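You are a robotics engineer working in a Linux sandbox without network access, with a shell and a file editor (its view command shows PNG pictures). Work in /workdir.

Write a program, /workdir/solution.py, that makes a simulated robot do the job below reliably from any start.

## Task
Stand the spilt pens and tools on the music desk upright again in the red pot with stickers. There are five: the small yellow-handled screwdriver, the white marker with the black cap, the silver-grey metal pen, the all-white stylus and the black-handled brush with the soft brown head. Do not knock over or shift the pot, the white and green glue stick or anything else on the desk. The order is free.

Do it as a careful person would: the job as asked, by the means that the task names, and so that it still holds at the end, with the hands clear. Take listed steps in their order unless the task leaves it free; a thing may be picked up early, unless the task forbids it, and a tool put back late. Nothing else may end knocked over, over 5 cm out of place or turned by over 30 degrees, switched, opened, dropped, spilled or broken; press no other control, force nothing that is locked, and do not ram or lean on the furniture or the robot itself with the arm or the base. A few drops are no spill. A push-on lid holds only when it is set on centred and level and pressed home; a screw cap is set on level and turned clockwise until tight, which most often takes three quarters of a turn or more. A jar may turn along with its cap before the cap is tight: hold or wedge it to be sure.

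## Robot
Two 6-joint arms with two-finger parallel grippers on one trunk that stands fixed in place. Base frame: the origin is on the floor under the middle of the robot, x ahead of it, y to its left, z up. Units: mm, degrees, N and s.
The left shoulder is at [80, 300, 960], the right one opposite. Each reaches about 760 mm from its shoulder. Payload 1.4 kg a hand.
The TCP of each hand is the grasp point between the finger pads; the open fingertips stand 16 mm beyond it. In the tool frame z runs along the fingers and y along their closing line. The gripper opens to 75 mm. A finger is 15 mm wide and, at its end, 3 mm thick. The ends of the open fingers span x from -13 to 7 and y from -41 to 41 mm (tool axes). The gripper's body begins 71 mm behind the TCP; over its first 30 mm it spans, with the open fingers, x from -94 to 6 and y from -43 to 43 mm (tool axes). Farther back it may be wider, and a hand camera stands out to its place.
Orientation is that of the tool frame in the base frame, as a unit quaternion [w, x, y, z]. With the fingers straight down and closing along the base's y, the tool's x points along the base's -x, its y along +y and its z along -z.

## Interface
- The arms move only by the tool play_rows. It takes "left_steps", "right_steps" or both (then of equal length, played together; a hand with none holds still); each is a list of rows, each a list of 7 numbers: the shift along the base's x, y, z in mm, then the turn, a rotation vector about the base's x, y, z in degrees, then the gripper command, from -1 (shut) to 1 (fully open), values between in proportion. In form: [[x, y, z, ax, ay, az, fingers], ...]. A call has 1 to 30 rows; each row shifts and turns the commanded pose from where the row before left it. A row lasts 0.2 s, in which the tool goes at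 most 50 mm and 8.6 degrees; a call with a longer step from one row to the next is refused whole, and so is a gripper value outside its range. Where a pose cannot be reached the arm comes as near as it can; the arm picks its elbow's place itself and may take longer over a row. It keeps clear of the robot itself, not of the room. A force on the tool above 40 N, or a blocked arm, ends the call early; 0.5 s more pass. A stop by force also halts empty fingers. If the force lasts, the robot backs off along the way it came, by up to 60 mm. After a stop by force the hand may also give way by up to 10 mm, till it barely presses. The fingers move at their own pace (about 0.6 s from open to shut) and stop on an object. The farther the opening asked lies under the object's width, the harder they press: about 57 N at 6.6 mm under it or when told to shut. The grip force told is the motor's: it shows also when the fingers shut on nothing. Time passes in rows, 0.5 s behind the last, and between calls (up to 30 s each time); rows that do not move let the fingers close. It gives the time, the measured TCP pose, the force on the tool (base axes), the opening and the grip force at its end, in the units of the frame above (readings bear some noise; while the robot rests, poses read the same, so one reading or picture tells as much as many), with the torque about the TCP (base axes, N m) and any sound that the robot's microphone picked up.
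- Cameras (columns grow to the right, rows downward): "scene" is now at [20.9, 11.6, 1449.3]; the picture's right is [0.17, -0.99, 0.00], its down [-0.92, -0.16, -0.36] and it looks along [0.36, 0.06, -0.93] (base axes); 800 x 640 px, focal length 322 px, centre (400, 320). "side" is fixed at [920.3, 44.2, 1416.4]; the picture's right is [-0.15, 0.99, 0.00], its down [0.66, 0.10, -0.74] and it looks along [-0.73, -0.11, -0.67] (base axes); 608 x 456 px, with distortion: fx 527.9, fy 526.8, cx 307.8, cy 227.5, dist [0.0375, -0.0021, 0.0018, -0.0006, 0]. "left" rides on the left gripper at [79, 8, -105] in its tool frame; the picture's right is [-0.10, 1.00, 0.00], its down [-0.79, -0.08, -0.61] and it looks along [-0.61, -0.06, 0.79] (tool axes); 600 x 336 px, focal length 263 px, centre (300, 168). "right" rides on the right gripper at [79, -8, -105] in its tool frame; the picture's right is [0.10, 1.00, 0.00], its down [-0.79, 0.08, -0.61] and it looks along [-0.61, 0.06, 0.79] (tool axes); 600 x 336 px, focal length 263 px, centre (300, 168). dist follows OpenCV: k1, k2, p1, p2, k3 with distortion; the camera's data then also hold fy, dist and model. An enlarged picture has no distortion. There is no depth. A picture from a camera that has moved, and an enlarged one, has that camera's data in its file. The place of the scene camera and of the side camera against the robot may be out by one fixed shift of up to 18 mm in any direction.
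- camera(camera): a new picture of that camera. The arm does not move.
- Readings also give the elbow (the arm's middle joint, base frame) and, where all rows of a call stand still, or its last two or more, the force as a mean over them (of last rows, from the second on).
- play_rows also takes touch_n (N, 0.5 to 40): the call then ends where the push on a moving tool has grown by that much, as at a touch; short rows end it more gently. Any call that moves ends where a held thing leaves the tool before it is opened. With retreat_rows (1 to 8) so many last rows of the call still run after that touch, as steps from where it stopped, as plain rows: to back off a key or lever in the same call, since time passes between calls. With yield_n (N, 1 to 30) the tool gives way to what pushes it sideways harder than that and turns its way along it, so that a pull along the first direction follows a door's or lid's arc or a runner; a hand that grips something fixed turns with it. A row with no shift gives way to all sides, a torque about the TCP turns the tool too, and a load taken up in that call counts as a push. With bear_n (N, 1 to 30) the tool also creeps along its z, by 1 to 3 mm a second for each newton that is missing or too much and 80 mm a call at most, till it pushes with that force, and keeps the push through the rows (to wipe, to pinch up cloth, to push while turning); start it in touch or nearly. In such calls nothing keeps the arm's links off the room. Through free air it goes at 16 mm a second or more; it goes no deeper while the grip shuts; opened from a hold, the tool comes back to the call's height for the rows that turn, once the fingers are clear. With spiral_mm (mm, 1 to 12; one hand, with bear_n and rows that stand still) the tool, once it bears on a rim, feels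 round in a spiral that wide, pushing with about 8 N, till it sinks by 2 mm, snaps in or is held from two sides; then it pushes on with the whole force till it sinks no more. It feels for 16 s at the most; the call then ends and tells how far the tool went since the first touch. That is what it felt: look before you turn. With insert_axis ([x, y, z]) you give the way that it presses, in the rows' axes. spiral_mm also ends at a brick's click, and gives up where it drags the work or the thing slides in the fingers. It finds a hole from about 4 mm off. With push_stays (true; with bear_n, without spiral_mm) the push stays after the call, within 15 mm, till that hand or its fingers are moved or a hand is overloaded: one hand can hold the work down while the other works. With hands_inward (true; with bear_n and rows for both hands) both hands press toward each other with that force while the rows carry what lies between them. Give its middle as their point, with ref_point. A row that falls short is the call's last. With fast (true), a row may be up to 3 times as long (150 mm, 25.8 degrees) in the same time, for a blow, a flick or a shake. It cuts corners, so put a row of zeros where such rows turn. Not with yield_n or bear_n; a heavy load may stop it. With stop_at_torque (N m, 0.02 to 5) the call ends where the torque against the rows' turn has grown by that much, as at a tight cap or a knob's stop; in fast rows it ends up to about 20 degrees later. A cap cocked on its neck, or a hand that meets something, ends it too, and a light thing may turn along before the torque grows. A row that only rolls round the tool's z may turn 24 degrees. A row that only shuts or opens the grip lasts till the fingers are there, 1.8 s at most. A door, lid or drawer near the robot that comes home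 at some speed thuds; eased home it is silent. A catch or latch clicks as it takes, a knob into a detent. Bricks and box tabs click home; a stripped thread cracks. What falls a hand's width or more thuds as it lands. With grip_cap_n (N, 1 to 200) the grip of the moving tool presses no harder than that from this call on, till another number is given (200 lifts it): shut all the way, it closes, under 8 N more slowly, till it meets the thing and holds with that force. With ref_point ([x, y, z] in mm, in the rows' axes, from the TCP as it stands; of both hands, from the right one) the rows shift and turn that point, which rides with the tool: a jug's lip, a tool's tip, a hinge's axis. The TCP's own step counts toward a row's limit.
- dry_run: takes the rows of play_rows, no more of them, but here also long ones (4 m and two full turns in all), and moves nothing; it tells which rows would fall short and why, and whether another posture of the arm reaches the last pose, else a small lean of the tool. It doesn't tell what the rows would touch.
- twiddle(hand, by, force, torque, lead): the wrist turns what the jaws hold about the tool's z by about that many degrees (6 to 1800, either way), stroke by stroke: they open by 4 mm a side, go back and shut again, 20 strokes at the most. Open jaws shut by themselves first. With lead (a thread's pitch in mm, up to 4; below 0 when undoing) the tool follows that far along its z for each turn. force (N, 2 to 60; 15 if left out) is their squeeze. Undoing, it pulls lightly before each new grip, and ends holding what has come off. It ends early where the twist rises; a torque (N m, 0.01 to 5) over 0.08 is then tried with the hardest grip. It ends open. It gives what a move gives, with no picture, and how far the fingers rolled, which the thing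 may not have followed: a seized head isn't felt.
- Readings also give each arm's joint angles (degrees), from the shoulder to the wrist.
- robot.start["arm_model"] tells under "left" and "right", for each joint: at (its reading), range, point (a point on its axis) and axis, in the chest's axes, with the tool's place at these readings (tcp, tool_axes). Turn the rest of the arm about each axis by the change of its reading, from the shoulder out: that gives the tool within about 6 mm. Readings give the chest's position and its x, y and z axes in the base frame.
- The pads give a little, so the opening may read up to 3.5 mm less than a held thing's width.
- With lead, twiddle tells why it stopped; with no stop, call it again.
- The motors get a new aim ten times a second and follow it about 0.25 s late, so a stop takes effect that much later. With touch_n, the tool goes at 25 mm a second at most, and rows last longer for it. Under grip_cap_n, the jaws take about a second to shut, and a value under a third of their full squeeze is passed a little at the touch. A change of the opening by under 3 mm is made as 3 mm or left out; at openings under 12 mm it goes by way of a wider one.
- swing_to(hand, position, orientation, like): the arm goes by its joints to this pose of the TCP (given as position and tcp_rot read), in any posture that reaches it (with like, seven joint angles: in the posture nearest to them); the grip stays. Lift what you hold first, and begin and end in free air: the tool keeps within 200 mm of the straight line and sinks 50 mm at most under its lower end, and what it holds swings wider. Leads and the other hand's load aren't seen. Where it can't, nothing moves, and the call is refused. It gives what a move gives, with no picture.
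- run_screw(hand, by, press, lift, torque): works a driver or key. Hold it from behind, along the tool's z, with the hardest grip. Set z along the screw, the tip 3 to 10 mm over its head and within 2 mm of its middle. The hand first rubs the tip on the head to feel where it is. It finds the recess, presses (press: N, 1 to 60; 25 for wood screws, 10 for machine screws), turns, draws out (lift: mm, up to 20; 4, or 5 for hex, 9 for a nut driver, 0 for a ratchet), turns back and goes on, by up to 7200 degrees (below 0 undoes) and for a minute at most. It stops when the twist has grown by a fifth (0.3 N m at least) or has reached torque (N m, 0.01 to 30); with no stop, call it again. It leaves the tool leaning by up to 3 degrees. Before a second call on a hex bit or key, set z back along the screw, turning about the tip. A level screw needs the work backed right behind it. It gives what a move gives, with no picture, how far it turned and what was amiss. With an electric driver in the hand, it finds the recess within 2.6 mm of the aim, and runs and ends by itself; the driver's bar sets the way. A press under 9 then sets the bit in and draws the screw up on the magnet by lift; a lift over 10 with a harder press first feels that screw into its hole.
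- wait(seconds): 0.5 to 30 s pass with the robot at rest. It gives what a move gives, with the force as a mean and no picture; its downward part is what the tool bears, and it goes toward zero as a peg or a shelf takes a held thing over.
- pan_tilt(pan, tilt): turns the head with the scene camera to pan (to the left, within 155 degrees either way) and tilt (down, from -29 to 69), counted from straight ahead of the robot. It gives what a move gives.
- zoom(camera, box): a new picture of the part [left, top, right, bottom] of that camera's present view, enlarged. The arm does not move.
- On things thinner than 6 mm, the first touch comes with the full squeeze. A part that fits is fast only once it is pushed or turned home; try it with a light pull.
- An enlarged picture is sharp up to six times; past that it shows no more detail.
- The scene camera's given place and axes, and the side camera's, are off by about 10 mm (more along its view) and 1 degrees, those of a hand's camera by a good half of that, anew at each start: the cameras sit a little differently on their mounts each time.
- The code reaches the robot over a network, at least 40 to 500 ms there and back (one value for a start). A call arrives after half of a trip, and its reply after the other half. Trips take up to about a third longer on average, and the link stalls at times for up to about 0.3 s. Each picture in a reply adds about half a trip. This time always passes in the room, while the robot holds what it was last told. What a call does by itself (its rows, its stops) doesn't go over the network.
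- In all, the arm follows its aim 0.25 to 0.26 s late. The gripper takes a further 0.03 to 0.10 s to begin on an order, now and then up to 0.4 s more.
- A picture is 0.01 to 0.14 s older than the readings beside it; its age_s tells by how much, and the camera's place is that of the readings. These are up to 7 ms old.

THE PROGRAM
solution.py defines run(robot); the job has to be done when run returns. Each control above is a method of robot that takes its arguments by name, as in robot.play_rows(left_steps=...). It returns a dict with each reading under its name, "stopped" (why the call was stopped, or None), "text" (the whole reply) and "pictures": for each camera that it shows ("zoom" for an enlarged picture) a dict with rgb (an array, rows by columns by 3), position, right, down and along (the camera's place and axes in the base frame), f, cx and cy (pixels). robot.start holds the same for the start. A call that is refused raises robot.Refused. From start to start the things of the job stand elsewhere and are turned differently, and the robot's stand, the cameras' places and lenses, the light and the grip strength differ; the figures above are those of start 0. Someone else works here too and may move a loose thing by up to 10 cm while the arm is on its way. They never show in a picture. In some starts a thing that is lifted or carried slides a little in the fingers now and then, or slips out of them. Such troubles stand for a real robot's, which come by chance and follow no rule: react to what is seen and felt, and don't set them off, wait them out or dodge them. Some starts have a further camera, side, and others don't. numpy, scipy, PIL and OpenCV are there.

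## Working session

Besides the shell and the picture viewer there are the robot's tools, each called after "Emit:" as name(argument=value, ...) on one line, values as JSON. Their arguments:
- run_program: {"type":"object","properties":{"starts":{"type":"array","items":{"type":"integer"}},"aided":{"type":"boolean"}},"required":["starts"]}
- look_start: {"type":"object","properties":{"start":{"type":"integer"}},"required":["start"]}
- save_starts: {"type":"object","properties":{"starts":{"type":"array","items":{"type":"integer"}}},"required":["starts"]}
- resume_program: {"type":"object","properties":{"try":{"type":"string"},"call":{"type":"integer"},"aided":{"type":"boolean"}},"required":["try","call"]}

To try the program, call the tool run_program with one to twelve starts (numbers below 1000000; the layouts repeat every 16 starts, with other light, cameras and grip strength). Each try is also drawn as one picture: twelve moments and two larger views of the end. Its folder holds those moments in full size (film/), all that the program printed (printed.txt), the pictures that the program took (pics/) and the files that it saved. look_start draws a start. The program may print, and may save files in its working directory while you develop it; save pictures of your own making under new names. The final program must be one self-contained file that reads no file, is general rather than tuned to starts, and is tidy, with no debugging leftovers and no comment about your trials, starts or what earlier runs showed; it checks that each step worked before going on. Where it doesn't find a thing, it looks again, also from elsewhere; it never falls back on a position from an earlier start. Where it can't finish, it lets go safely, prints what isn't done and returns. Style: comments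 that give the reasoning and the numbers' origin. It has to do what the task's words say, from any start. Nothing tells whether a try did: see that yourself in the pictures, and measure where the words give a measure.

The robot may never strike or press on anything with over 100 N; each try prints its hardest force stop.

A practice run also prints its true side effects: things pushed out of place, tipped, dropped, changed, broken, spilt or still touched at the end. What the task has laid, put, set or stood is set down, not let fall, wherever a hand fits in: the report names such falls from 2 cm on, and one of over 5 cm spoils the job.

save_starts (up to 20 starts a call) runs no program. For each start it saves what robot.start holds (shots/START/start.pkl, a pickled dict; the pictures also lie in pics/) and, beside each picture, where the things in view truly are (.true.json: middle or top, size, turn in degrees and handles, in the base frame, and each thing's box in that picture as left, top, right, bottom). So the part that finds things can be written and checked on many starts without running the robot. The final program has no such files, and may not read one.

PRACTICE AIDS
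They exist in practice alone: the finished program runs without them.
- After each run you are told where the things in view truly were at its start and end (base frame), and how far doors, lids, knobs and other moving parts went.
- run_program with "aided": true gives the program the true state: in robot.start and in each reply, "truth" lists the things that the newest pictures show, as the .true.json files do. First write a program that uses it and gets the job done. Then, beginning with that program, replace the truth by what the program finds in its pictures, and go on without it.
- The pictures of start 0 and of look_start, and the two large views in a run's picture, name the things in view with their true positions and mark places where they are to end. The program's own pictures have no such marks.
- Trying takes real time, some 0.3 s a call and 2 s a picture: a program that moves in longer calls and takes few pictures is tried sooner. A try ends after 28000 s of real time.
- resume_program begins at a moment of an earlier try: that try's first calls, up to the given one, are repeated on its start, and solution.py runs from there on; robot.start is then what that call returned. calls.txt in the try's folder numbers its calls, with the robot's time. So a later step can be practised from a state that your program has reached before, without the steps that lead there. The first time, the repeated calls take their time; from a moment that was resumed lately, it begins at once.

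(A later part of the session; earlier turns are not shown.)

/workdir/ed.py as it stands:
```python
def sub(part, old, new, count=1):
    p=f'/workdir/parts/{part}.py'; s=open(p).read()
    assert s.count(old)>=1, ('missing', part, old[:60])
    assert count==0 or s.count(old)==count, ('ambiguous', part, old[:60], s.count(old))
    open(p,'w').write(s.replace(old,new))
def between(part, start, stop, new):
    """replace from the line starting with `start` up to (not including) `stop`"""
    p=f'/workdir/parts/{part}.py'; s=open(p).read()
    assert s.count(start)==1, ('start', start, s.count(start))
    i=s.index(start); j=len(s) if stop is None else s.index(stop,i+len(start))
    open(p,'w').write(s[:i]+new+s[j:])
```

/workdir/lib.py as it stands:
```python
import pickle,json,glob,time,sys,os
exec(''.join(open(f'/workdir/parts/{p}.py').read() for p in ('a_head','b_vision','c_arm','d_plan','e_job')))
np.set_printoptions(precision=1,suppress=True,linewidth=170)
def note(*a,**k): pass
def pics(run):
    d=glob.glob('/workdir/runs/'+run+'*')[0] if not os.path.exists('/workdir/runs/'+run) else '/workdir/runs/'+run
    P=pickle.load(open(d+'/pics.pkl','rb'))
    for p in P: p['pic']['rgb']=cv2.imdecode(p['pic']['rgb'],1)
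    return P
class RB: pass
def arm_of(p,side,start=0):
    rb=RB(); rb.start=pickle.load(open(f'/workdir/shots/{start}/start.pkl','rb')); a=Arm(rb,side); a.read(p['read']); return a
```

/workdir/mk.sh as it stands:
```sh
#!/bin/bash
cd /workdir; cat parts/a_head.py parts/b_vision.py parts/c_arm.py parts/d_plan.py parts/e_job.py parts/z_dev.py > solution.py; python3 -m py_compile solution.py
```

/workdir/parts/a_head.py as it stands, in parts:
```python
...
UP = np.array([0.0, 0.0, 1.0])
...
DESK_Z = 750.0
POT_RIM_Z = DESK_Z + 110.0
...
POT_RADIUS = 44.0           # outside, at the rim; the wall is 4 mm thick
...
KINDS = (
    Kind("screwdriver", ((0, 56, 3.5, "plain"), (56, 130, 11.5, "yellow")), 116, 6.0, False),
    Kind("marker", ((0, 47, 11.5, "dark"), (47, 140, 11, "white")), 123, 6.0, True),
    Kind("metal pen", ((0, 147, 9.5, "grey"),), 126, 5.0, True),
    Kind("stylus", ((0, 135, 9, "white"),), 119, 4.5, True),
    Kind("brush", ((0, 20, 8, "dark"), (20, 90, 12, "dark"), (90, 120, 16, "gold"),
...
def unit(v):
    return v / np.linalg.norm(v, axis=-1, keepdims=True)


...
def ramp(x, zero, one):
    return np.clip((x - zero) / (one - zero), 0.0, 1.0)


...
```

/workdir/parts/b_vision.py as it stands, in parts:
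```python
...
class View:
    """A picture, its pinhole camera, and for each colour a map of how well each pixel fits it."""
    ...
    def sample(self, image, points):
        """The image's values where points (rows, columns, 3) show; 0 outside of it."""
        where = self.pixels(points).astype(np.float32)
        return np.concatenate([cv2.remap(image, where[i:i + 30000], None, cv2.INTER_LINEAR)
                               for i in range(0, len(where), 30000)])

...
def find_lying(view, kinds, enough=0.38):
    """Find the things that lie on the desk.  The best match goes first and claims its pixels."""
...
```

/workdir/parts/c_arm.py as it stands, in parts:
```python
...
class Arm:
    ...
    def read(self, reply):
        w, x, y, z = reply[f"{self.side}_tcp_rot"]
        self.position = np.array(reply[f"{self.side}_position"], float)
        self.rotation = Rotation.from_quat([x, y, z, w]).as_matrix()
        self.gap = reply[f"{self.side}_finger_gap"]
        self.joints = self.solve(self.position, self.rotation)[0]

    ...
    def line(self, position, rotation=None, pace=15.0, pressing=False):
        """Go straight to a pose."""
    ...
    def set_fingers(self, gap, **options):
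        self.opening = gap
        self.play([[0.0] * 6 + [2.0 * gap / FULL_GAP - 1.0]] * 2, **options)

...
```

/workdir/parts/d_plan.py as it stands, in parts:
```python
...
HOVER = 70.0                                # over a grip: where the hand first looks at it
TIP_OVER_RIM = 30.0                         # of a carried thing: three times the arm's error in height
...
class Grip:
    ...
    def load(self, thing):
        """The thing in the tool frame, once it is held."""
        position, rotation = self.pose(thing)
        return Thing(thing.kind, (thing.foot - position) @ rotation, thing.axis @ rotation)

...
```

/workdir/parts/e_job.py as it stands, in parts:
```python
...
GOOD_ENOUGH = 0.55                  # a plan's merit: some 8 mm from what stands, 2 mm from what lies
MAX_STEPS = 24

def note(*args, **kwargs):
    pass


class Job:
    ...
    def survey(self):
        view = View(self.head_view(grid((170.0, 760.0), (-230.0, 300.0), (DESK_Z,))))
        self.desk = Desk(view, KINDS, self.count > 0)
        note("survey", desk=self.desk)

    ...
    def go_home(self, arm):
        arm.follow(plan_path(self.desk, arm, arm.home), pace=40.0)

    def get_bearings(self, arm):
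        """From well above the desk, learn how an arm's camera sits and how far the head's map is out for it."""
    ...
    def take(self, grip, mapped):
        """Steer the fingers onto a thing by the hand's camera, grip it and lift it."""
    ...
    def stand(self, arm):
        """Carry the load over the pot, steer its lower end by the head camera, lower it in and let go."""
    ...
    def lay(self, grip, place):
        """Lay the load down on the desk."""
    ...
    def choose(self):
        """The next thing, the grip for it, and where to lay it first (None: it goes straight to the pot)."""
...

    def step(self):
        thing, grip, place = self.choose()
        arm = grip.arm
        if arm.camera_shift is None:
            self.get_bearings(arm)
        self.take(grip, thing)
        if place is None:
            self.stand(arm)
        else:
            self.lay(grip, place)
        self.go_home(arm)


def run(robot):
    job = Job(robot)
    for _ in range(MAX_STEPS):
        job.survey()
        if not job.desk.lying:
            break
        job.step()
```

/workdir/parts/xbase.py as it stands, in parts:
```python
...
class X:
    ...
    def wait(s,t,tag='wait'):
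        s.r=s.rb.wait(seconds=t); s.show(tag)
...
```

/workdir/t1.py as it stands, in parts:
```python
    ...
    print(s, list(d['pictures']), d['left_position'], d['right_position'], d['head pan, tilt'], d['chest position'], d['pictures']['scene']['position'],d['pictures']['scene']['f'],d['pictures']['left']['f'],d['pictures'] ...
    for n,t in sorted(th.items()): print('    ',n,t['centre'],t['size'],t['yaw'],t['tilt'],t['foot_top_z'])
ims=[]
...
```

Emit:
run_program(starts=[0], aided=true)

```text
start 0: the program ran to its end; ended at 31 s after 12 calls; force stops 0; side effects: none; picture: runs/008_start0/film.png
truly, at the start (base frame, mm): make-up brush middle [492.0, 58.0, 766.0], turned 150.0 degrees; pen pot middle [535.0, -97.0, 805.0], turned -162.0 degrees; small screwdriver middle [295.0, -90.0, 756.0], turned -90.0 degrees; fine marker middle [320.0, 110.0, 756.0], turned -90.0 degrees; steel pen middle [297.0, 85.0, 755.0], turned -90.0 degrees; stylus middle [293.0, 33.0, 754.0], turned -90.0 degrees; mouse main button middle [394.0, 285.0, 776.0], slid to -0.0 (shut 0.0, open 1.0); keypad minus key middle [402.0, 324.0, 777.0], slid to -0.0 (shut 0.0, open 4.0); keypad plus key middle [373.0, 324.0, 777.0], slid to -0.0 (shut 0.0, open 4.0); mouse wheel middle [398.0, 269.0, 776.0], turned to -0.0 degrees (shut 0.0, open 360.0); keypad star key middle [402.0, 343.0, 777.0], slid to -0.0 (shut 0.0, open 4.0); keypad nine key middle [383.0, 343.0, 777.0], slid to -0.0 (shut 0.0, open 4.0); mouse menu button middle [402.0, 253.0, 776.0], slid to -0.0 (shut 0.0, open 1.0); keypad six key middle [364.0, 343.0, 777.0], slid to -0.0 (shut 0.0, open 4.0); keypad slash key middle [402.0, 361.0, 777.0], slid to -0.0 (shut 0.0, open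 4.0); keypad eight key middle [383.0, 362.0, 777.0], slid to -0.0 (shut 0.0, open 4.0)
truly, at the end (base frame, mm): make-up brush middle [492.0, 58.0, 766.0], turned 150.0 degrees; pen pot middle [535.0, -97.0, 805.0], turned -162.0 degrees; small screwdriver middle [376.0, -68.0, 756.0], turned -89.0 degrees; fine marker middle [320.0, 110.0, 756.0], turned -90.0 degrees; steel pen middle [297.0, 85.0, 755.0], turned -90.0 degrees; stylus middle [293.0, 33.0, 754.0], turned -90.0 degrees; mouse main button middle [394.0, 285.0, 776.0], slid to -0.0 (shut 0.0, open 1.0); keypad minus key middle [402.0, 324.0, 777.0], slid to -0.0 (shut 0.0, open 4.0); keypad plus key middle [373.0, 324.0, 777.0], slid to -0.0 (shut 0.0, open 4.0); mouse wheel middle [398.0, 269.0, 776.0], turned to -0.0 degrees (shut 0.0, open 360.0); keypad star key middle [402.0, 343.0, 777.0], slid to -0.0 (shut 0.0, open 4.0); keypad nine key middle [383.0, 343.0, 777.0], slid to -0.0 (shut 0.0, open 4.0); mouse menu button middle [402.0, 253.0, 776.0], slid to -0.0 (shut 0.0, open 1.0); keypad six key middle [364.0, 343.0, 777.0], slid to -0.0 (shut 0.0, open 4.0); keypad slash key middle [402.0, 361.0, 777.0], slid to -0.0 (shut 0.0, open 4.0); keypad eight key middle [383.0, 362.0, 777.0], slid to -0.0 (shut 0.0, open 4.0)
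truly, parts that move: mouse main button slides from 0 (shut) to 1 (open) mm: -0 at the start, -0 to -0 on the way, -0 at the end; keypad minus key slides from 0 (shut) to 4 (open) mm: -0 at the start, -0 to -0 on the way, -0 at the end; keypad plus key slides from 0 (shut) to 4 (open) mm: -0 at the start, -0 to -0 on the way, -0 at the end; mouse wheel turns from 0 (shut) to 360 (open) degrees: -0 at the start, -0 to -0 on the way, -0 at the end; keypad star key slides from 0 (shut) to 4 (open) mm: -0 at the start, -0 to -0 on the way, -0 at the end; keypad nine key slides from 0 (shut) to 4 (open) mm: -0 at the start, -0 to -0 on the way, -0 at the end; mouse menu button slides from 0 (shut) to 1 (open) mm: -0 at the start, -0 to -0 on the way, -0 at the end; keypad six key slides from 0 (shut) to 4 (open) mm: -0 at the start, -0 to -0 on the way, -0 at the end
on.py", line 1145, in run
    job.step()
    ~~~~~~~~^^
  File "solution.py", line 1131, in step
    self.take(grip, thing)
    ~~~~~~~~~^^^^^^^^^^^^^
  File "solution.py", line 1033, in take
    thing = self.sight(grip, thing)
  File "solution.py", line 1054, in sight
    raise Setback(f"the {thing.kind.name} is not under the fingers")
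<run_path>.Setback: the screwdriver is not under the fingers
```

```bash
cd /workdir; python3 - <<'EOF'
from ed import *
between('e_job','    def step(self):',None,'''    def step(self):
        """Bring one thing to the pot, or to a better place; after a setback, leave things safe."""
        thing, grip, place = self.choose()
        arm = grip.arm
        try:
            if arm.camera_shift is None:
                self.get_bearings(arm)
            self.take(grip, thing)
            if place is None:
                self.stand(arm)
            else:
                self.lay(grip, place)
        except Setback as trouble:
            print(f"{thing.kind.name}: {trouble}")
            note("setback", trouble=trouble, arm=arm)
            self.back_off(grip, thing)
        self.go_home(arm)

    def back_off(self, grip, thing):
        """Get clear of the desk and the pot, and lay what is still held back where it came from."""
        arm = grip.arm
        arm.read(self.robot.wait(seconds=0.5))
        if arm.load is not None and arm.gap > 3.0:
            foot = arm.position + arm.rotation @ arm.load.foot - arm.map_shift
            if np.linalg.norm((foot - self.desk.pot)[:2]) < POT_RADIUS + 30.0:
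                arm.line(arm.position + max(POT_RIM_Z + TIP_OVER_RIM - foot[2], 0.0) * UP, pace=10.0)
            self.lay(grip, thing)
        else:
            arm.load = None
            arm.set_fingers(grip.gap)
            arm.line(arm.position + max(DESK_Z + HOVER - arm.position[2], 0.0) * UP)


def run(robot):
    job = Job(robot)
    for _ in range(MAX_STEPS):
        job.survey()
        if not job.desk.lying:
            break
        job.step()


''')
sub('e_job','MAX_STEPS = 24','MAX_STEPS = 12')
EOF
./mk.sh
```

```text
(no output)
```

Emit:
run_program(starts=[0], aided=true)

```text
start 0: the program ran to its end; ended at 389 s after 185 calls; force stops 0; side effects: none; picture: runs/009_start0/film.png
truly, at the start (base frame, mm): make-up brush middle [492.0, 58.0, 766.0], turned 150.0 degrees; pen pot middle [535.0, -97.0, 805.0], turned -162.0 degrees; small screwdriver middle [295.0, -90.0, 756.0], turned -90.0 degrees; fine marker middle [320.0, 110.0, 756.0], turned -90.0 degrees; steel pen middle [297.0, 85.0, 755.0], turned -90.0 degrees; stylus middle [293.0, 33.0, 754.0], turned -90.0 degrees; mouse main button middle [394.0, 285.0, 776.0], slid to -0.0 (shut 0.0, open 1.0); keypad minus key middle [402.0, 324.0, 777.0], slid to -0.0 (shut 0.0, open 4.0); keypad plus key middle [373.0, 324.0, 777.0], slid to -0.0 (shut 0.0, open 4.0); mouse wheel middle [398.0, 269.0, 776.0], turned to -0.0 degrees (shut 0.0, open 360.0); keypad star key middle [402.0, 343.0, 777.0], slid to -0.0 (shut 0.0, open 4.0); keypad nine key middle [383.0, 343.0, 777.0], slid to -0.0 (shut 0.0, open 4.0); mouse menu button middle [402.0, 253.0, 776.0], slid to -0.0 (shut 0.0, open 1.0); keypad six key middle [364.0, 343.0, 777.0], slid to -0.0 (shut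 0.0, open 4.0); keypad slash key middle [402.0, 361.0, 777.0], slid to -0.0 (shut 0.0, open 4.0); keypad eight key middle [383.0, 362.0, 777.0], slid to -0.0 (shut 0.0, open 4.0)
truly, at the end (base frame, mm): make-up brush middle [503.0, 72.0, 765.0], turned 145.0 degrees; pen pot middle [535.0, -97.0, 805.0], turned -162.0 degrees; small screwdriver middle [562.0, -89.0, 818.0], turned -68.0 degrees; fine marker middle [540.0, -81.0, 820.0], turned -105.0 degrees; steel pen middle [539.0, -123.0, 826.0], turned -137.0 degrees; stylus middle [550.0, -81.0, 818.0], turned -67.0 degrees; mouse main button middle [394.0, 285.0, 776.0], slid to -0.0 (shut 0.0, open 1.0); keypad minus key middle [402.0, 324.0, 777.0], slid to -0.0 (shut 0.0, open 4.0); keypad plus key middle [373.0, 324.0, 777.0], slid to -0.0 (shut 0.0, open 4.0); mouse wheel middle [398.0, 269.0, 776.0], turned to -0.0 degrees (shut 0.0, open 360.0); keypad star key middle [402.0, 343.0, 777.0], slid to -0.0 (shut 0.0, open 4.0); keypad nine key middle [383.0, 343.0, 777.0], slid to -0.0 (shut 0.0, open 4.0); mouse menu button middle [402.0, 253.0, 776.0], slid to -0.0 (shut 0.0, open 1.0); keypad six key middle [364.0, 343.0, 777.0], slid to -0.0 (shut 0.0, open 4.0); keypad slash key middle [402.0, 361.0, 777.0], slid to -0.0 (shut 0.0, open 4.0); keypad eight key middle [383.0, 362.0, 777.0], slid to -0.0 (shut 0.0, open 4.0)
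truly, parts that move: mouse main button slides from 0 (shut) to 1 (open) mm: -0 at the start, -0 to -0 on the way, -0 at the end; keypad minus key slides from 0 (shut) to 4 (open) mm: -0 at the start, -0 to -0 on the way, -0 at the end; keypad plus key slides from 0 (shut) to 4 (open) mm: -0 at the start, -0 to -0 on the way, -0 at the end; mouse wheel turns from 0 (shut) to 360 (open) degrees: -0 at the start, -0 to -0 on the way, -0 at the end; keypad star key slides from 0 (shut) to 4 (open) mm: -0 at the start, -0 to -0 on the way, -0 at the end; keypad nine key slides from 0 (shut) to 4 (open) mm: -0 at the start, -0 to -0 on the way, -0 at the end; mouse menu button slides from 0 (shut) to 1 (open) mm: -0 at the start, -0 to -0 on the way, -0 at the end; keypad six key slides from 0 (shut) to 4 (open) mm: -0 at the start, -0 to -0 on the way, -0 at the end
marker: the marker is not seen over the pot
brush: the fingers missed the brush
brush: the right arm cannot reach [491.  78. 780.]
~~~~~~~~~^^^^^^^^^^^^^
  File "solution.py", line 1156, in back_off
    arm.line(arm.position + max(DESK_Z + HOVER - arm.position[2], 0.0) * UP)
    ~~~~~~~~^^^^^^^^^^^^^^^^^^^^^^^^^^^^^^^^^^^^^^^^^^^^^^^^^^^^^^^^^^^^^^^^
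  File "solution.py", line 605, in line
    raise Setback(f"the {self.side} arm cannot reach {position.round()}")
<run_path>.Setback: the right arm cannot reach [480.  80. 820.]
```

```bash
cd /workdir; grep -E "choice|over|#[0-9]+ t[0-9]+ in |setback|gripped|camera|!!" runs/009_start0/dev.txt | cut -c1-260 | sed 's/standing=Standing//'; python3 mont.py 009_start0 over in -w 240 -n 5
```

```text
#3 t1 choice  thing=<screw foot[205.7 -84.3 756. ] b-2.0 z0.00> grip=<r f0 at116 a0 r0 g32> place=None merit=0.93
#6 t17 camera  best=[-2.  -0.5] fit=0.90
#9 t27 hover d003 arm=r p[ 335.  -101.8  834.6] gap32.1 ms[ 14.5 -11.6] q[ 32.  30. 100.  50.  -0.  34.] thing=<screw foot[229.7 -97.6 756. ] b1.0 z0.00> guess=<screw foot[220.2 -95.9 756. ] b-2.0 z0.00> score=1.00
#20 t41 gripped  arm=r p[347.3 -95.9 766.7] gap10.6 ms[24.  -7.2] q[ 32.  41. 101.  39.  -0.  31.]
#24 t49 over d007 arm=r p[ 528.7 -107.1 1001.5] gap10.6 ms[24.  -7.2] q[ 19.  10. 126. -38.  11.  -2.] thing=<screw foot[ 487.9 -112.7  885.8] b28.8 z0.99> score=0.43 pot=[ 505.2 -101.2    0. ] (azimuth=30, lean=8.0, drop=8.0)
#26 t51 over d008 arm=r p[ 551.   -92.8 1001.1] gap10.6 ms[24.  -7.2] q[ 20.  15. 120. -37.  10.  -1.] thing=<screw foot[502.3 -98.  885.7] b29.2 z0.99> score=0.38 pot=[ 505.3 -101.2    0. ] (azimuth=30, lean=8.0, drop=8.0)
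#28 t54 over d009 arm=r p[557.5 -92.8 998.5] gap10.6 ms[24.  -7.2] q[ 20.  17. 119. -38.  11.  -2.] thing=<screw foot[519.2 -97.6 883.2] b30.8 z0.99> score=0.49 pot=[ 505.3 -101.2    0. ] (azimuth=30, lean=8.0, drop=8.0)
#30 t56 over d010 arm=r p[547.1 -94.3 995.7] gap10.6 ms[24.  -7.2] q[ 20.  15. 122. -39.  10.  -1.] thing=<screw foot[490.1 -99.5 881.2] b28.4 z0.98> score=0.44 pot=[ 505.4 -101.2    0. ] (azimuth=30, lean=8.0, drop=8.0)
#33 t63 in d011 arm=r p[566.4 -93.5 878.1] gap10.6 ms[24.  -7.2] q[ 19.  38. 123. -63.  11.  -2.] goal=[566.8 -93.5 879.2]
#37 t73 choice  thing=<stylu foot[340.3  31.9 754.5] b178.4 z0.00> grip=<r f1 at119 a10 r0 g32> place=None merit=0.95
#40 t88 hover d013 arm=r p[353.   27.1 839.7] gap31.6 ms[24.  -7.2] q[42. 58. 52. 76.  7. 43.] thing=<stylu foot[225.4  23.5 754.5] b1.4 z0.00> guess=<stylu foot[229.3  28.3 754.5] b-1.6 z-0.00> score=1.00
#49 t100 gripped  arm=r p[349.3  27.3 771.8] gap7.1 ms[20.  -5.8] q[42. 65. 56. 67.  6. 40.]
#53 t108 over d017 arm=r p[ 514.5  -95.7 1006.4] gap7.1 ms[20.  -5.8] q[ 22.   7. 119. -17.   8.  -3.] thing=<stylu foot[471.5 -98.2 885.9] b30.4 z0.99> score=0.94 pot=[ 505.4 -100.9    0. ] (azimuth=30, lean=8.0, drop=8.0)
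#55 t111 over d018 arm=r p[ 542.3  -86.1 1006.7] gap7.1 ms[20.  -5.8] q[ 22.  13. 112. -17.   8.  -3.] thing=<stylu foot[469.6 -83.2 886.5] b31.1 z0.99> score=0.87 pot=[ 505.4 -100.9    0. ] (azimuth=30, lean=8.0, drop=8.0)
#57 t114 over d019 arm=r p[ 571.8  -91.6 1006.9] gap7.1 ms[20.  -5.8] q[ 19.  18. 106. -16.  10.  -3.] thing=<stylu foot[529.5 -94.  886.6] b31.0 z0.99> score=0.82 pot=[ 505.4 -100.9    0. ] (azimuth=30, lean=8.0, drop=8.0)
#59 t117 over d020 arm=r p[ 541.7  -86.5 1005.5] gap7.1 ms[20.  -5.8] q[ 22.  13. 113. -17.   8.  -3.] thing=<stylu foot[500.6 -89.2 885. ] b29.0 z0.99> score=0.62 pot=[ 505.8 -100.8    0. ] (azimuth=30, lean=8.0, drop=8.0)
#61 t122 in d021 arm=r p[539.2 -86.5 884.1] gap7.1 ms[20.  -5.8] q[ 22.  28. 124. -44.   8.  -3.] goal=[541.2 -86.4 885.2]
#65 t132 choice  thing=<metal foot[203.7  88.2 755. ] b-1.3 z0.00> grip=<l f0 at126 a10 r0 g23> place=None merit=0.88
#68 t145 camera  best=[0.8 0.1] fit=0.89
#71 t153 hover d024 arm=l p[337.2  89.8 834.1] gap23.0 ms[8.5 4.2] q[-31.  40.  87.  62.  -5. -30.] thing=<metal foot[222.3  83.8 755. ] b4.0 z0.00> guess=<metal foot[212.2  92.4 755. ] b-1.3 z0.00> score=0.81
#81 t166 gripped  arm=l p[354.1  90.3 768.9] gap8.3 ms[18.4  7.3] q[-29.  49.  88.  52.  -5. -32.]
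#85 t175 over d028 arm=l p[ 511.2  -98.3 1015.1] gap8.3 ms[18.4  7.3] q[-39.  28.  89.  -8. -11.   3.] thing=<metal foot[451.7 -72.1 904.1] b-49.5 z0.86> score=0.45 pot=[ 505.4 -101.2    0. ] (azimuth=-50, lean=8.0, drop=0.0)
#87 t179 over d029 arm=l p[ 556.1 -135.5 1015.9] gap8.3 ms[18.4  7.3] q[-39.  42.  67.  -1. -11.   3.] thing=<metal foot[ 516.9 -127.   890.2] b-49.2 z0.98> score=0.52 pot=[ 505.3 -101.2    0. ] (azimuth=-50, lean=8.0, drop=0.0)
#89 t182 over d030 arm=l p[ 535.9 -118.4 1013.4] gap8.3 ms[18.4  7.3] q[-39.  36.  78.  -5. -11.   4.] thing=<metal foot[ 478.3 -100.1  889. ] b-49.8 z0.97> score=0.37 pot=[ 505.3 -101.2    0. ] (azimuth=-50, lean=8.0, drop=0.0)
#91 t184 over d031 arm=l p[ 553.2 -129.4 1013.4] gap8.3 ms[18.4  7.3] q[-38.  40.  70.  -3. -11.   4.] thing=<metal foot[ 513.7 -122.5  889. ] b-49.9 z0.97> score=0.50 pot=[ 505.4 -101.2    0. ] (azimuth=-50, lean=8.0, drop=0.0)
#94 t191 in d032 arm=l p[ 534.6 -116.   886.1] gap8.3 ms[18.4  7.3] q[-39.  46.  91. -28. -11.   4.] goal=[ 535.6 -117.2  885.8]
#98 t202 choice  thing=<marke foot[231.7 112.3 756. ] b-2.0 z0.00> grip=<l f0 at123 a-10 r0 g32> place=None merit=0.82
#101 t215 hover d034 arm=l p[370.1 116.2 836.8] gap32.2 ms[18.4  7.3] q[-30.  27. 104.  40.   5. -27.] thing=<marke foot[246.3 104.8 756. ] b4.0 z0.00> guess=<marke foot[250.1 119.6 756. ] b-2.0 z0.00> score=1.00
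#112 t229 gripped  arm=l p[370.8 110.3 764.5] gap9.1 ms[14.3  5.5] q[-30.  36. 109.  26.   5. -31.]
#116 t238 over d038 arm=l p[ 516.4  -81.4 1006.9] gap9.1 ms[14.3  5.5] q[-36.  30. 109. -50. -14.  -1.] thing=<marke foot[486.1 -76.1 885.3] b-42.8 z1.00> score=0.43 pot=[ 504.4 -100.3    0. ] (azimuth=-50, lean=8.0, drop=8.0)
#118 t241 over d039 arm=l p[ 534.   -94.7 1007.5] gap9.1 ms[14.3  5.5] q[-36.  34. 103. -48. -14.  -1.] thing=<marke foot[ 572.9 -127.9  885.8] b124.1 z1.00> score=0.32 pot=[ 505.4 -101.1    0. ] (azimuth=-50, lean=8.0, drop=8.0)
#118 t241 setback  trouble=the marker is not seen over the pot arm=l p[ 534.   -94.7 1007.5] gap9.1 ms[14.3  5.5] q[-36.  34. 103. -48. -14.  -1.]
#129 t266 choice  thing=<marke foot[230.3 120.4 756. ] b-7.0 z0.00> grip=<r f0 at123 a0 r-8 g32> place=None merit=1.00
#132 t281 hover d041 arm=r p[373.9 100.7 838.2] gap32.2 ms[20.  -5.8] q[46. 61. 45. 67.  5. 54.] thing=<marke foot[249.7 103.8 756. ] b-1.0 z0.00> guess=<marke foot[250.3 114.7 756. ] b-7.0 z0.00> score=1.00
#141 t293 gripped  arm=r p[374.1 100.7 770.3] gap9.1 ms[20.3 -3.8] q[46. 68. 47. 59.  5. 49.]
#145 t301 over d045 arm=r p[ 512.2 -106.1 1012.9] gap9.1 ms[20.3 -3.8] q[ 20.   6. 129. -36.  10.  -1.] thing=<marke foot[ 450.9 -106.   891.1] b30.1 z0.99> score=0.79 pot=[505.  -99.4   0. ] (azimuth=30, lean=8.0, drop=8.0)
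#147 t305 over d046 arm=r p[ 555.6  -97.8 1014. ] gap9.1 ms[20.3 -3.8] q[ 19.  15. 119. -35.  11.  -1.] thing=<marke foot[ 498.8 -101.   892.7] b29.9 z0.98> score=0.76 pot=[504.8 -99.4   0. ] (azimuth=30, lean=8.0, drop=8.0)
#149 t307 over d047 arm=r p[ 551.   -96.2 1012.1] gap9.1 ms[20.3 -3.8] q[ 19.  14. 120. -35.  10.  -2.] thing=<marke foot[ 506.1 -101.5  890.1] b30.0 z0.99> score=0.86 pot=[ 505.4 -100.8    0. ] (azimuth=30, lean=8.0, drop=8.0)
#151 t309 over d048 arm=r p[ 538.8  -94.6 1011.2] gap9.1 ms[20.3 -3.8] q[ 20.  12. 123. -37.  10.  -1.] thing=<marke foot[ 494.7 -100.4  889.1] b30.5 z0.99> score=0.81 pot=[504.7 -99.8   0. ] (azimuth=30, lean=8.0, drop=8.0)
#153 t314 in d049 arm=r p[536.6 -94.  886.2] gap9.1 ms[20.3 -3.8] q[ 20.  32. 131. -64.   9.  -1.] goal=[538.  -93.3 887.2]
#157 t325 choice  thing=<brush foot[535.5   7.7 762. ] b146.7 z0.00> grip=<r f0 at106 a20 r8 g32> place=None merit=0.89
#160 t339 hover d051 arm=r p[465.8  62.3 838.1] gap32.1 ms[20.3 -3.8] q[ 52.  59.  55.  56. -19. -95.] thing=<brush foot[563.8  16.3 762. ] b149.0 z0.00> guess=<brush foot[555.8   3.9 762. ] b146.7 z0.00> score=0.84
#170 t353 gripped  arm=r p[476.4  76.6 769.1] gap23.2 ms[26.   4.9] q[ 52.  71.  48.  51. -20. -94.]
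#170 t353 setback  trouble=the fingers missed the brush arm=r p[476.4  76.6 769.1] gap23.2 ms[26.   4.9] q[ 52.  71.  48.  51. -20. -94.]
#175 t364 choice  thing=<brush foot[536.2   7.6 762. ] b142.7 z0.00> grip=<r f0 at106 a20 r8 g32> place=None merit=0.70
#178 t379 hover d056 arm=r p[476.7  76.3 840.8] gap32.2 ms[26.   4.9] q[ 52.  72.  30.  71. -20. -91.] thing=<brush foot[566.1  16.1 762. ] b143.7 z0.00> guess=<brush foot[562.2  12.5 762. ] b142.7 z0.00> score=0.82
#183 t385 setback  trouble=the right arm cannot reach [491.  78. 780.] arm=r p[477.2  77.  772.1] gap32.2 ms[28.7  7. ] q[ 52.  84.  20.  71. -20. -88.]
```

View /workdir/v.png

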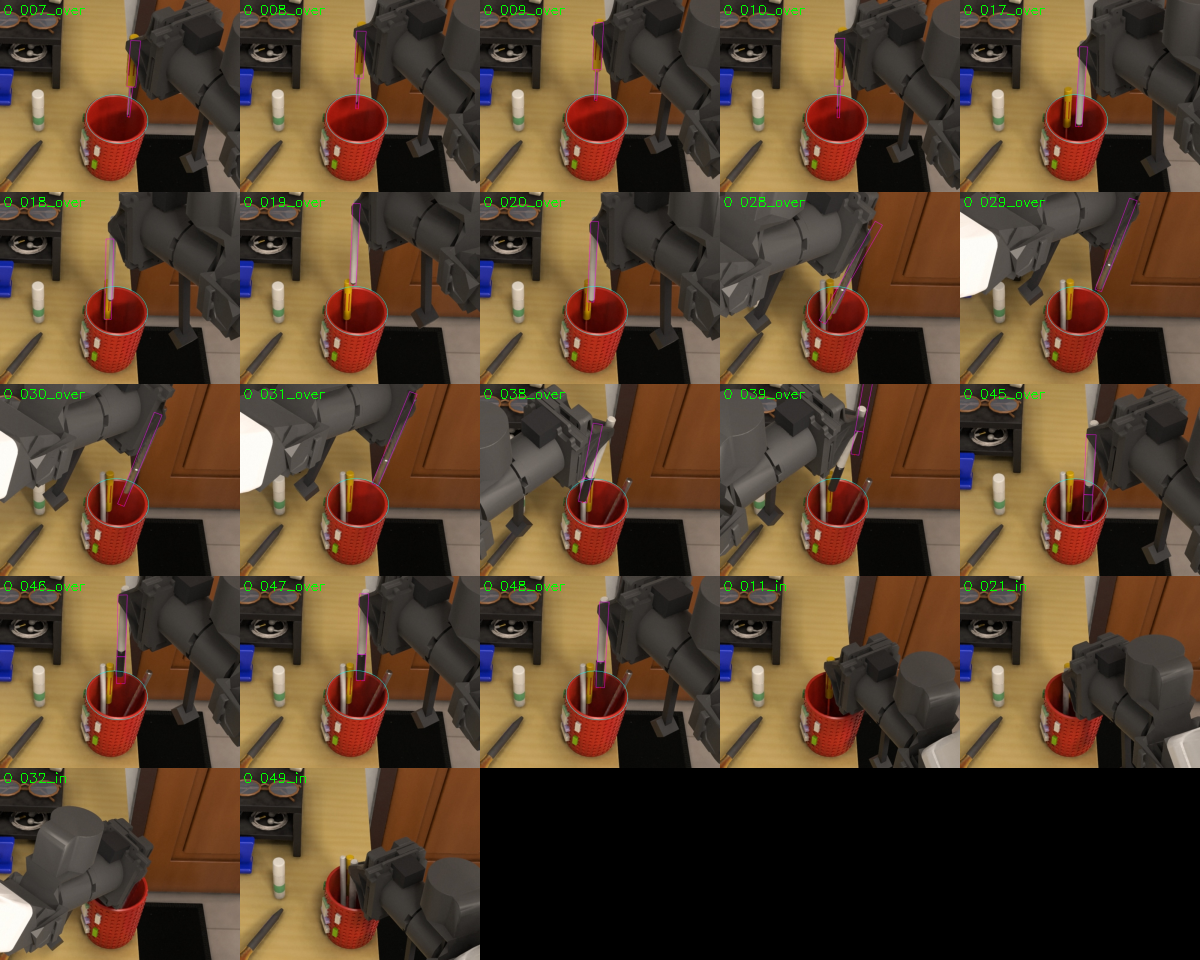

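```bash
cd /workdir; grep -E "^#(16|17)[0-9] " runs/009_start0/dev.txt | grep -E "sight|down|survey" | cut -c1-200; python3 mont.py 009_start0 51 52 53 54 -w 600 -n 2; cp v.png v1.png; python3 - <<'EOF'
exec(open('/workdir/lib.py').read())
P={p['n']:p for p in pics('009')}
def newmap(view,before):
    ch=np.log((view.rgb+12)/(before.rgb+12))
    ch-=np.median(ch.reshape(-1,3),axis=0)
    m=ch.mean(-1); hue=abs(ch-m[...,None]).max(-1)
    return np.maximum.reduce([ramp(hue,0.10,0.22),ramp(m,0.15,0.35),ramp(m,-0.7,-1.0)])
ims=[]
for b,n in ((22,24),(51,55),(83,85),(114,118),(143,145)):
    if b not in P: b=max(k for k in P if k<n-1 and P[k]['cam']=='scene' and k<=b+1)
    w=np.array([200,170,90.]); v=View(P[n]['pic'],w); bf=View(P[b]['pic'],w)
    m=(newmap(v,bf)*255).astype(np.uint8)
    ims.append(np.vstack([P[n]['pic']['rgb'][60:480,250:550,::-1],np.dstack([m]*3)[60:480,250:550]]))
cv2.imwrite('v.png',cv2.resize(np.hstack(ims),None,fx=0.8,fy=0.8,interpolation=cv2.INTER_AREA))
EOF
```

```text
#163 t343 sight d052 arm=r p[469.6  69.3 793.6] gap32.1 ms[26.   4.9] q[ 52.  64.  56.  49. -19. -97.] thing=<brush foot[562.6  12.7 762. ] b144.6 z0.00> guess=<brush foot[563.8  16.3 762. ] b149.0 z0
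#165 t345 sight d053 arm=r p[474.   75.7 781.2] gap32.1 ms[26.   4.9] q[ 52.  70.  46.  55. -20. -92.] thing=<brush foot[565.2  16.5 762. ] b146.1 z0.00> guess=<brush foot[562.6  12.7 762. ] b144.6 z0
#167 t349 down  arm=r p[475.2  76.5 770. ] gap32.2 ms[26.   4.9] q[ 52.  71.  48.  52. -19. -94.] goal=[474.4  75.9 765.6]
#168 t350 down  arm=r p[475.3  76.  769.5] gap32.1 ms[26.   4.9] q[ 52.  71.  48.  52. -20. -94.] goal=[474.4  75.9 761.6]
#169 t350 sight d054 arm=r p[475.3  76.  769.5] gap32.1 ms[26.   4.9] q[ 52.  71.  48.  52. -20. -94.] thing=<brush foot[577.6  16.3 762. ] b150.6 z0.00> guess=<brush foot[565.2  16.5 762. ] b146.1 z0
#175 t364 survey d055 desk=pot[ 505.1 -100.4] glue[573.1  12.4   0. ] brush[469.  59.]b143(0.92)
```

View /workdir/v1.png

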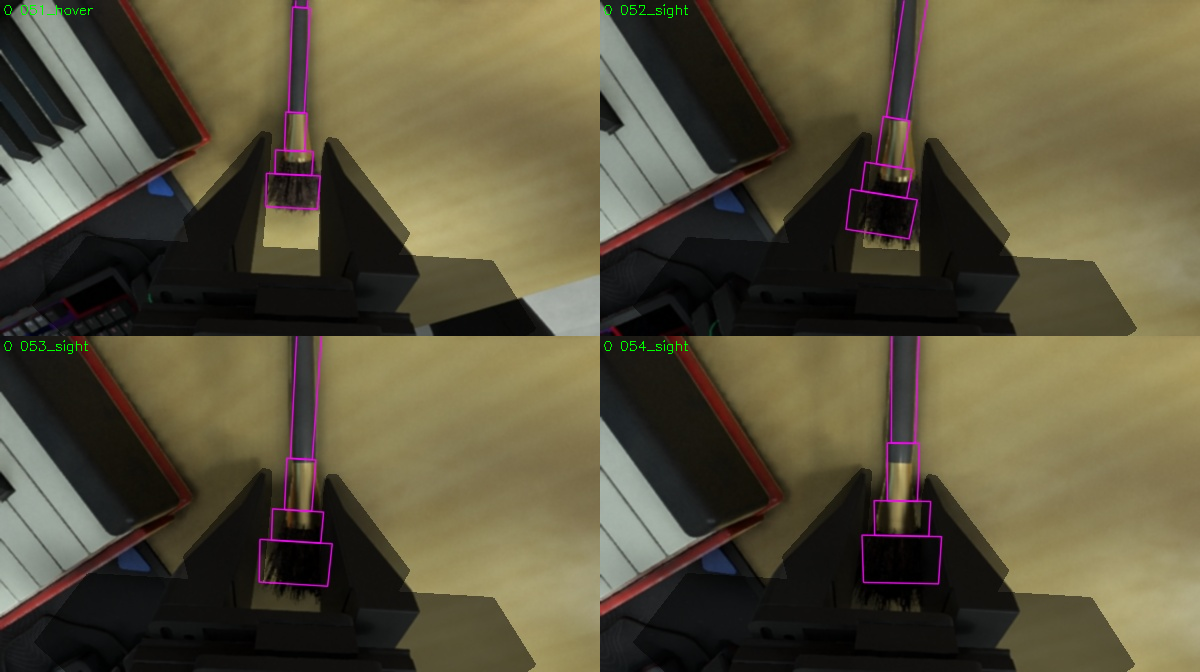

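View /workdir/v.png

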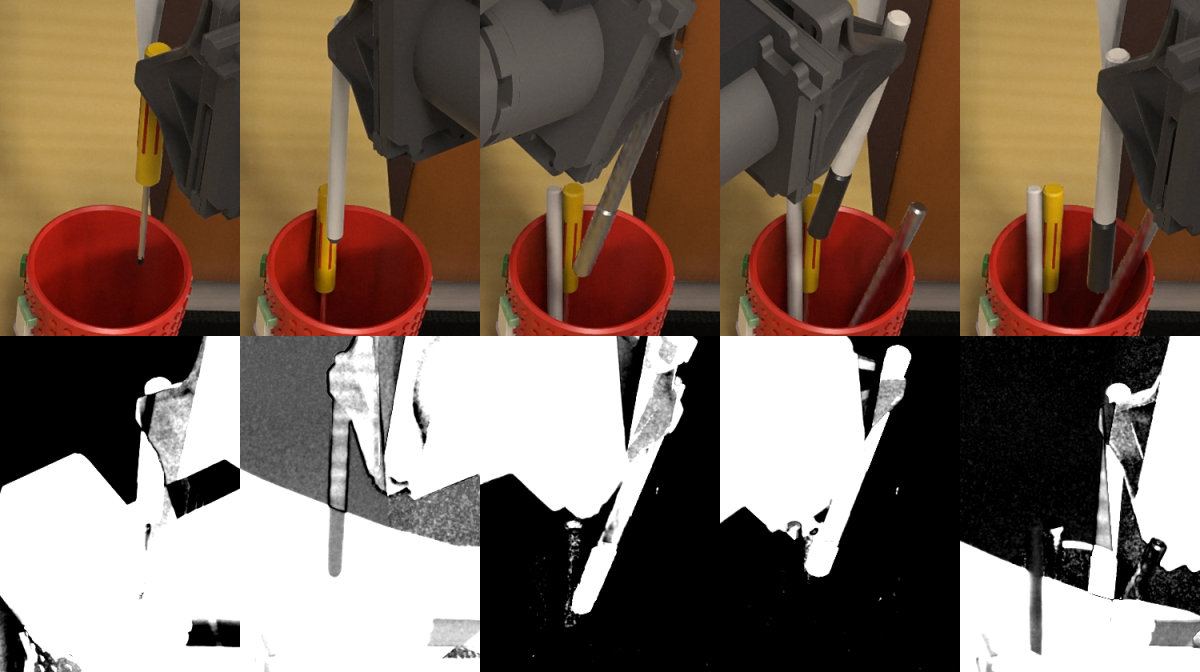

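```bash
cd /workdir; python3 - <<'EOF'
exec(open('/workdir/lib.py').read())
P={p['n']:p for p in pics('009')}
ims=[]
for n in (3,157):
    v=View(P[n]['pic']); t=[t for t in find_lying(v,KINDS[-1:])][0]
    s=np.arange(-15,190,0.2); w=np.arange(-30,30,0.2)
    side=unit(np.cross(t.axis,t.foot-v.origin))
    pts=t.foot+s[None,:,None]*t.axis+w[:,None,None]*side
    im=np.clip(v.sample(P[n]['pic']['rgb'].astype(np.float32),pts)*1.3,0,255).astype(np.uint8)[...,::-1].copy()
    for k in range(0,190,10):
        x=int((k+15)*5); cv2.line(im,(x,0),(x,25),(0,0,255),1); cv2.putText(im,str(k),(x-10,38),0,0.4,(0,0,255),1)
    for k in range(-25,30,5): cv2.line(im,(0,(k+30)*5),(15,(k+30)*5),(0,0,255),1)
    ims.append(im)
p=P[68]; a=arm_of(p,'left'); v=View(p['pic']); t=find_lying(v,KINDS[-1:])[0]
side=unit(np.cross(t.axis,t.foot-v.origin)); pts=t.foot+s[None,:,None]*t.axis+w[:,None,None]*side
ims.append(np.clip(v.sample(p['pic']['rgb'].astype(np.float32),pts)*1.3,0,255).astype(np.uint8)[...,::-1])
cv2.imwrite('v.png',np.vstack(ims[:1]+ims[2:]))
for n in (20,24,33,37,65,98,157):
    k=min((k for k in P if k>=n)); print(k,[(t['name'][:8],t['centre'],t['tilt'],t['foot_top_z']) for t in (P[k]['truth'] or []) if 'tilt' in t and t['centre'][2]>790])
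EOF
```

```text
22 [('pen pot', [535.0, -97.0, 805.0], 0, [750.0, 860.0]), ('small sc', [295.0, -92.0, 825.0], 90, [818.0, 831.0])]
24 [('pen pot', [535.0, -97.0, 805.0], 0, [750.0, 860.0]), ('small sc', [519.0, -105.0, 960.0], 171, [895.0, 1025.0])]
33 [('pen pot', [535.0, -97.0, 805.0], 0, [750.0, 860.0]), ('small sc', [557.0, -90.0, 837.0], 171, [772.0, 903.0])]
37 [('pen pot', [535.0, -97.0, 805.0], 0, [750.0, 860.0]), ('small sc', [562.0, -88.0, 818.0], 171, [753.0, 884.0])]
65 [('pen pot', [535.0, -97.0, 805.0], 0, [750.0, 860.0]), ('small sc', [562.0, -89.0, 818.0], 171, [753.0, 884.0]), ('stylus', [550.0, -81.0, 818.0], 160, [753.0, 883.0])]
98 [('pen pot', [535.0, -97.0, 805.0], 0, [750.0, 860.0]), ('small sc', [562.0, -89.0, 818.0], 171, [753.0, 884.0]), ('steel pe', [539.0, -123.0, 826.0], 165, [754.0, 899.0]), ('stylus', [550.0, -81.0, 818.0], 160, [753.0, 883.0])]
157 [('pen pot', [535.0, -97.0, 805.0], 0, [750.0, 860.0]), ('small sc', [562.0, -89.0, 818.0], 171, [753.0, 884.0]), ('fine mar', [540.0, -81.0, 820.0], 155, [753.0, 887.0]), ('steel pe', [539.0, -123.0, 826.0], 165, [754.0, 899.0]), ('stylus', [550.0, -81.0, 818.0], 160, [753.0, 883.0])]
```

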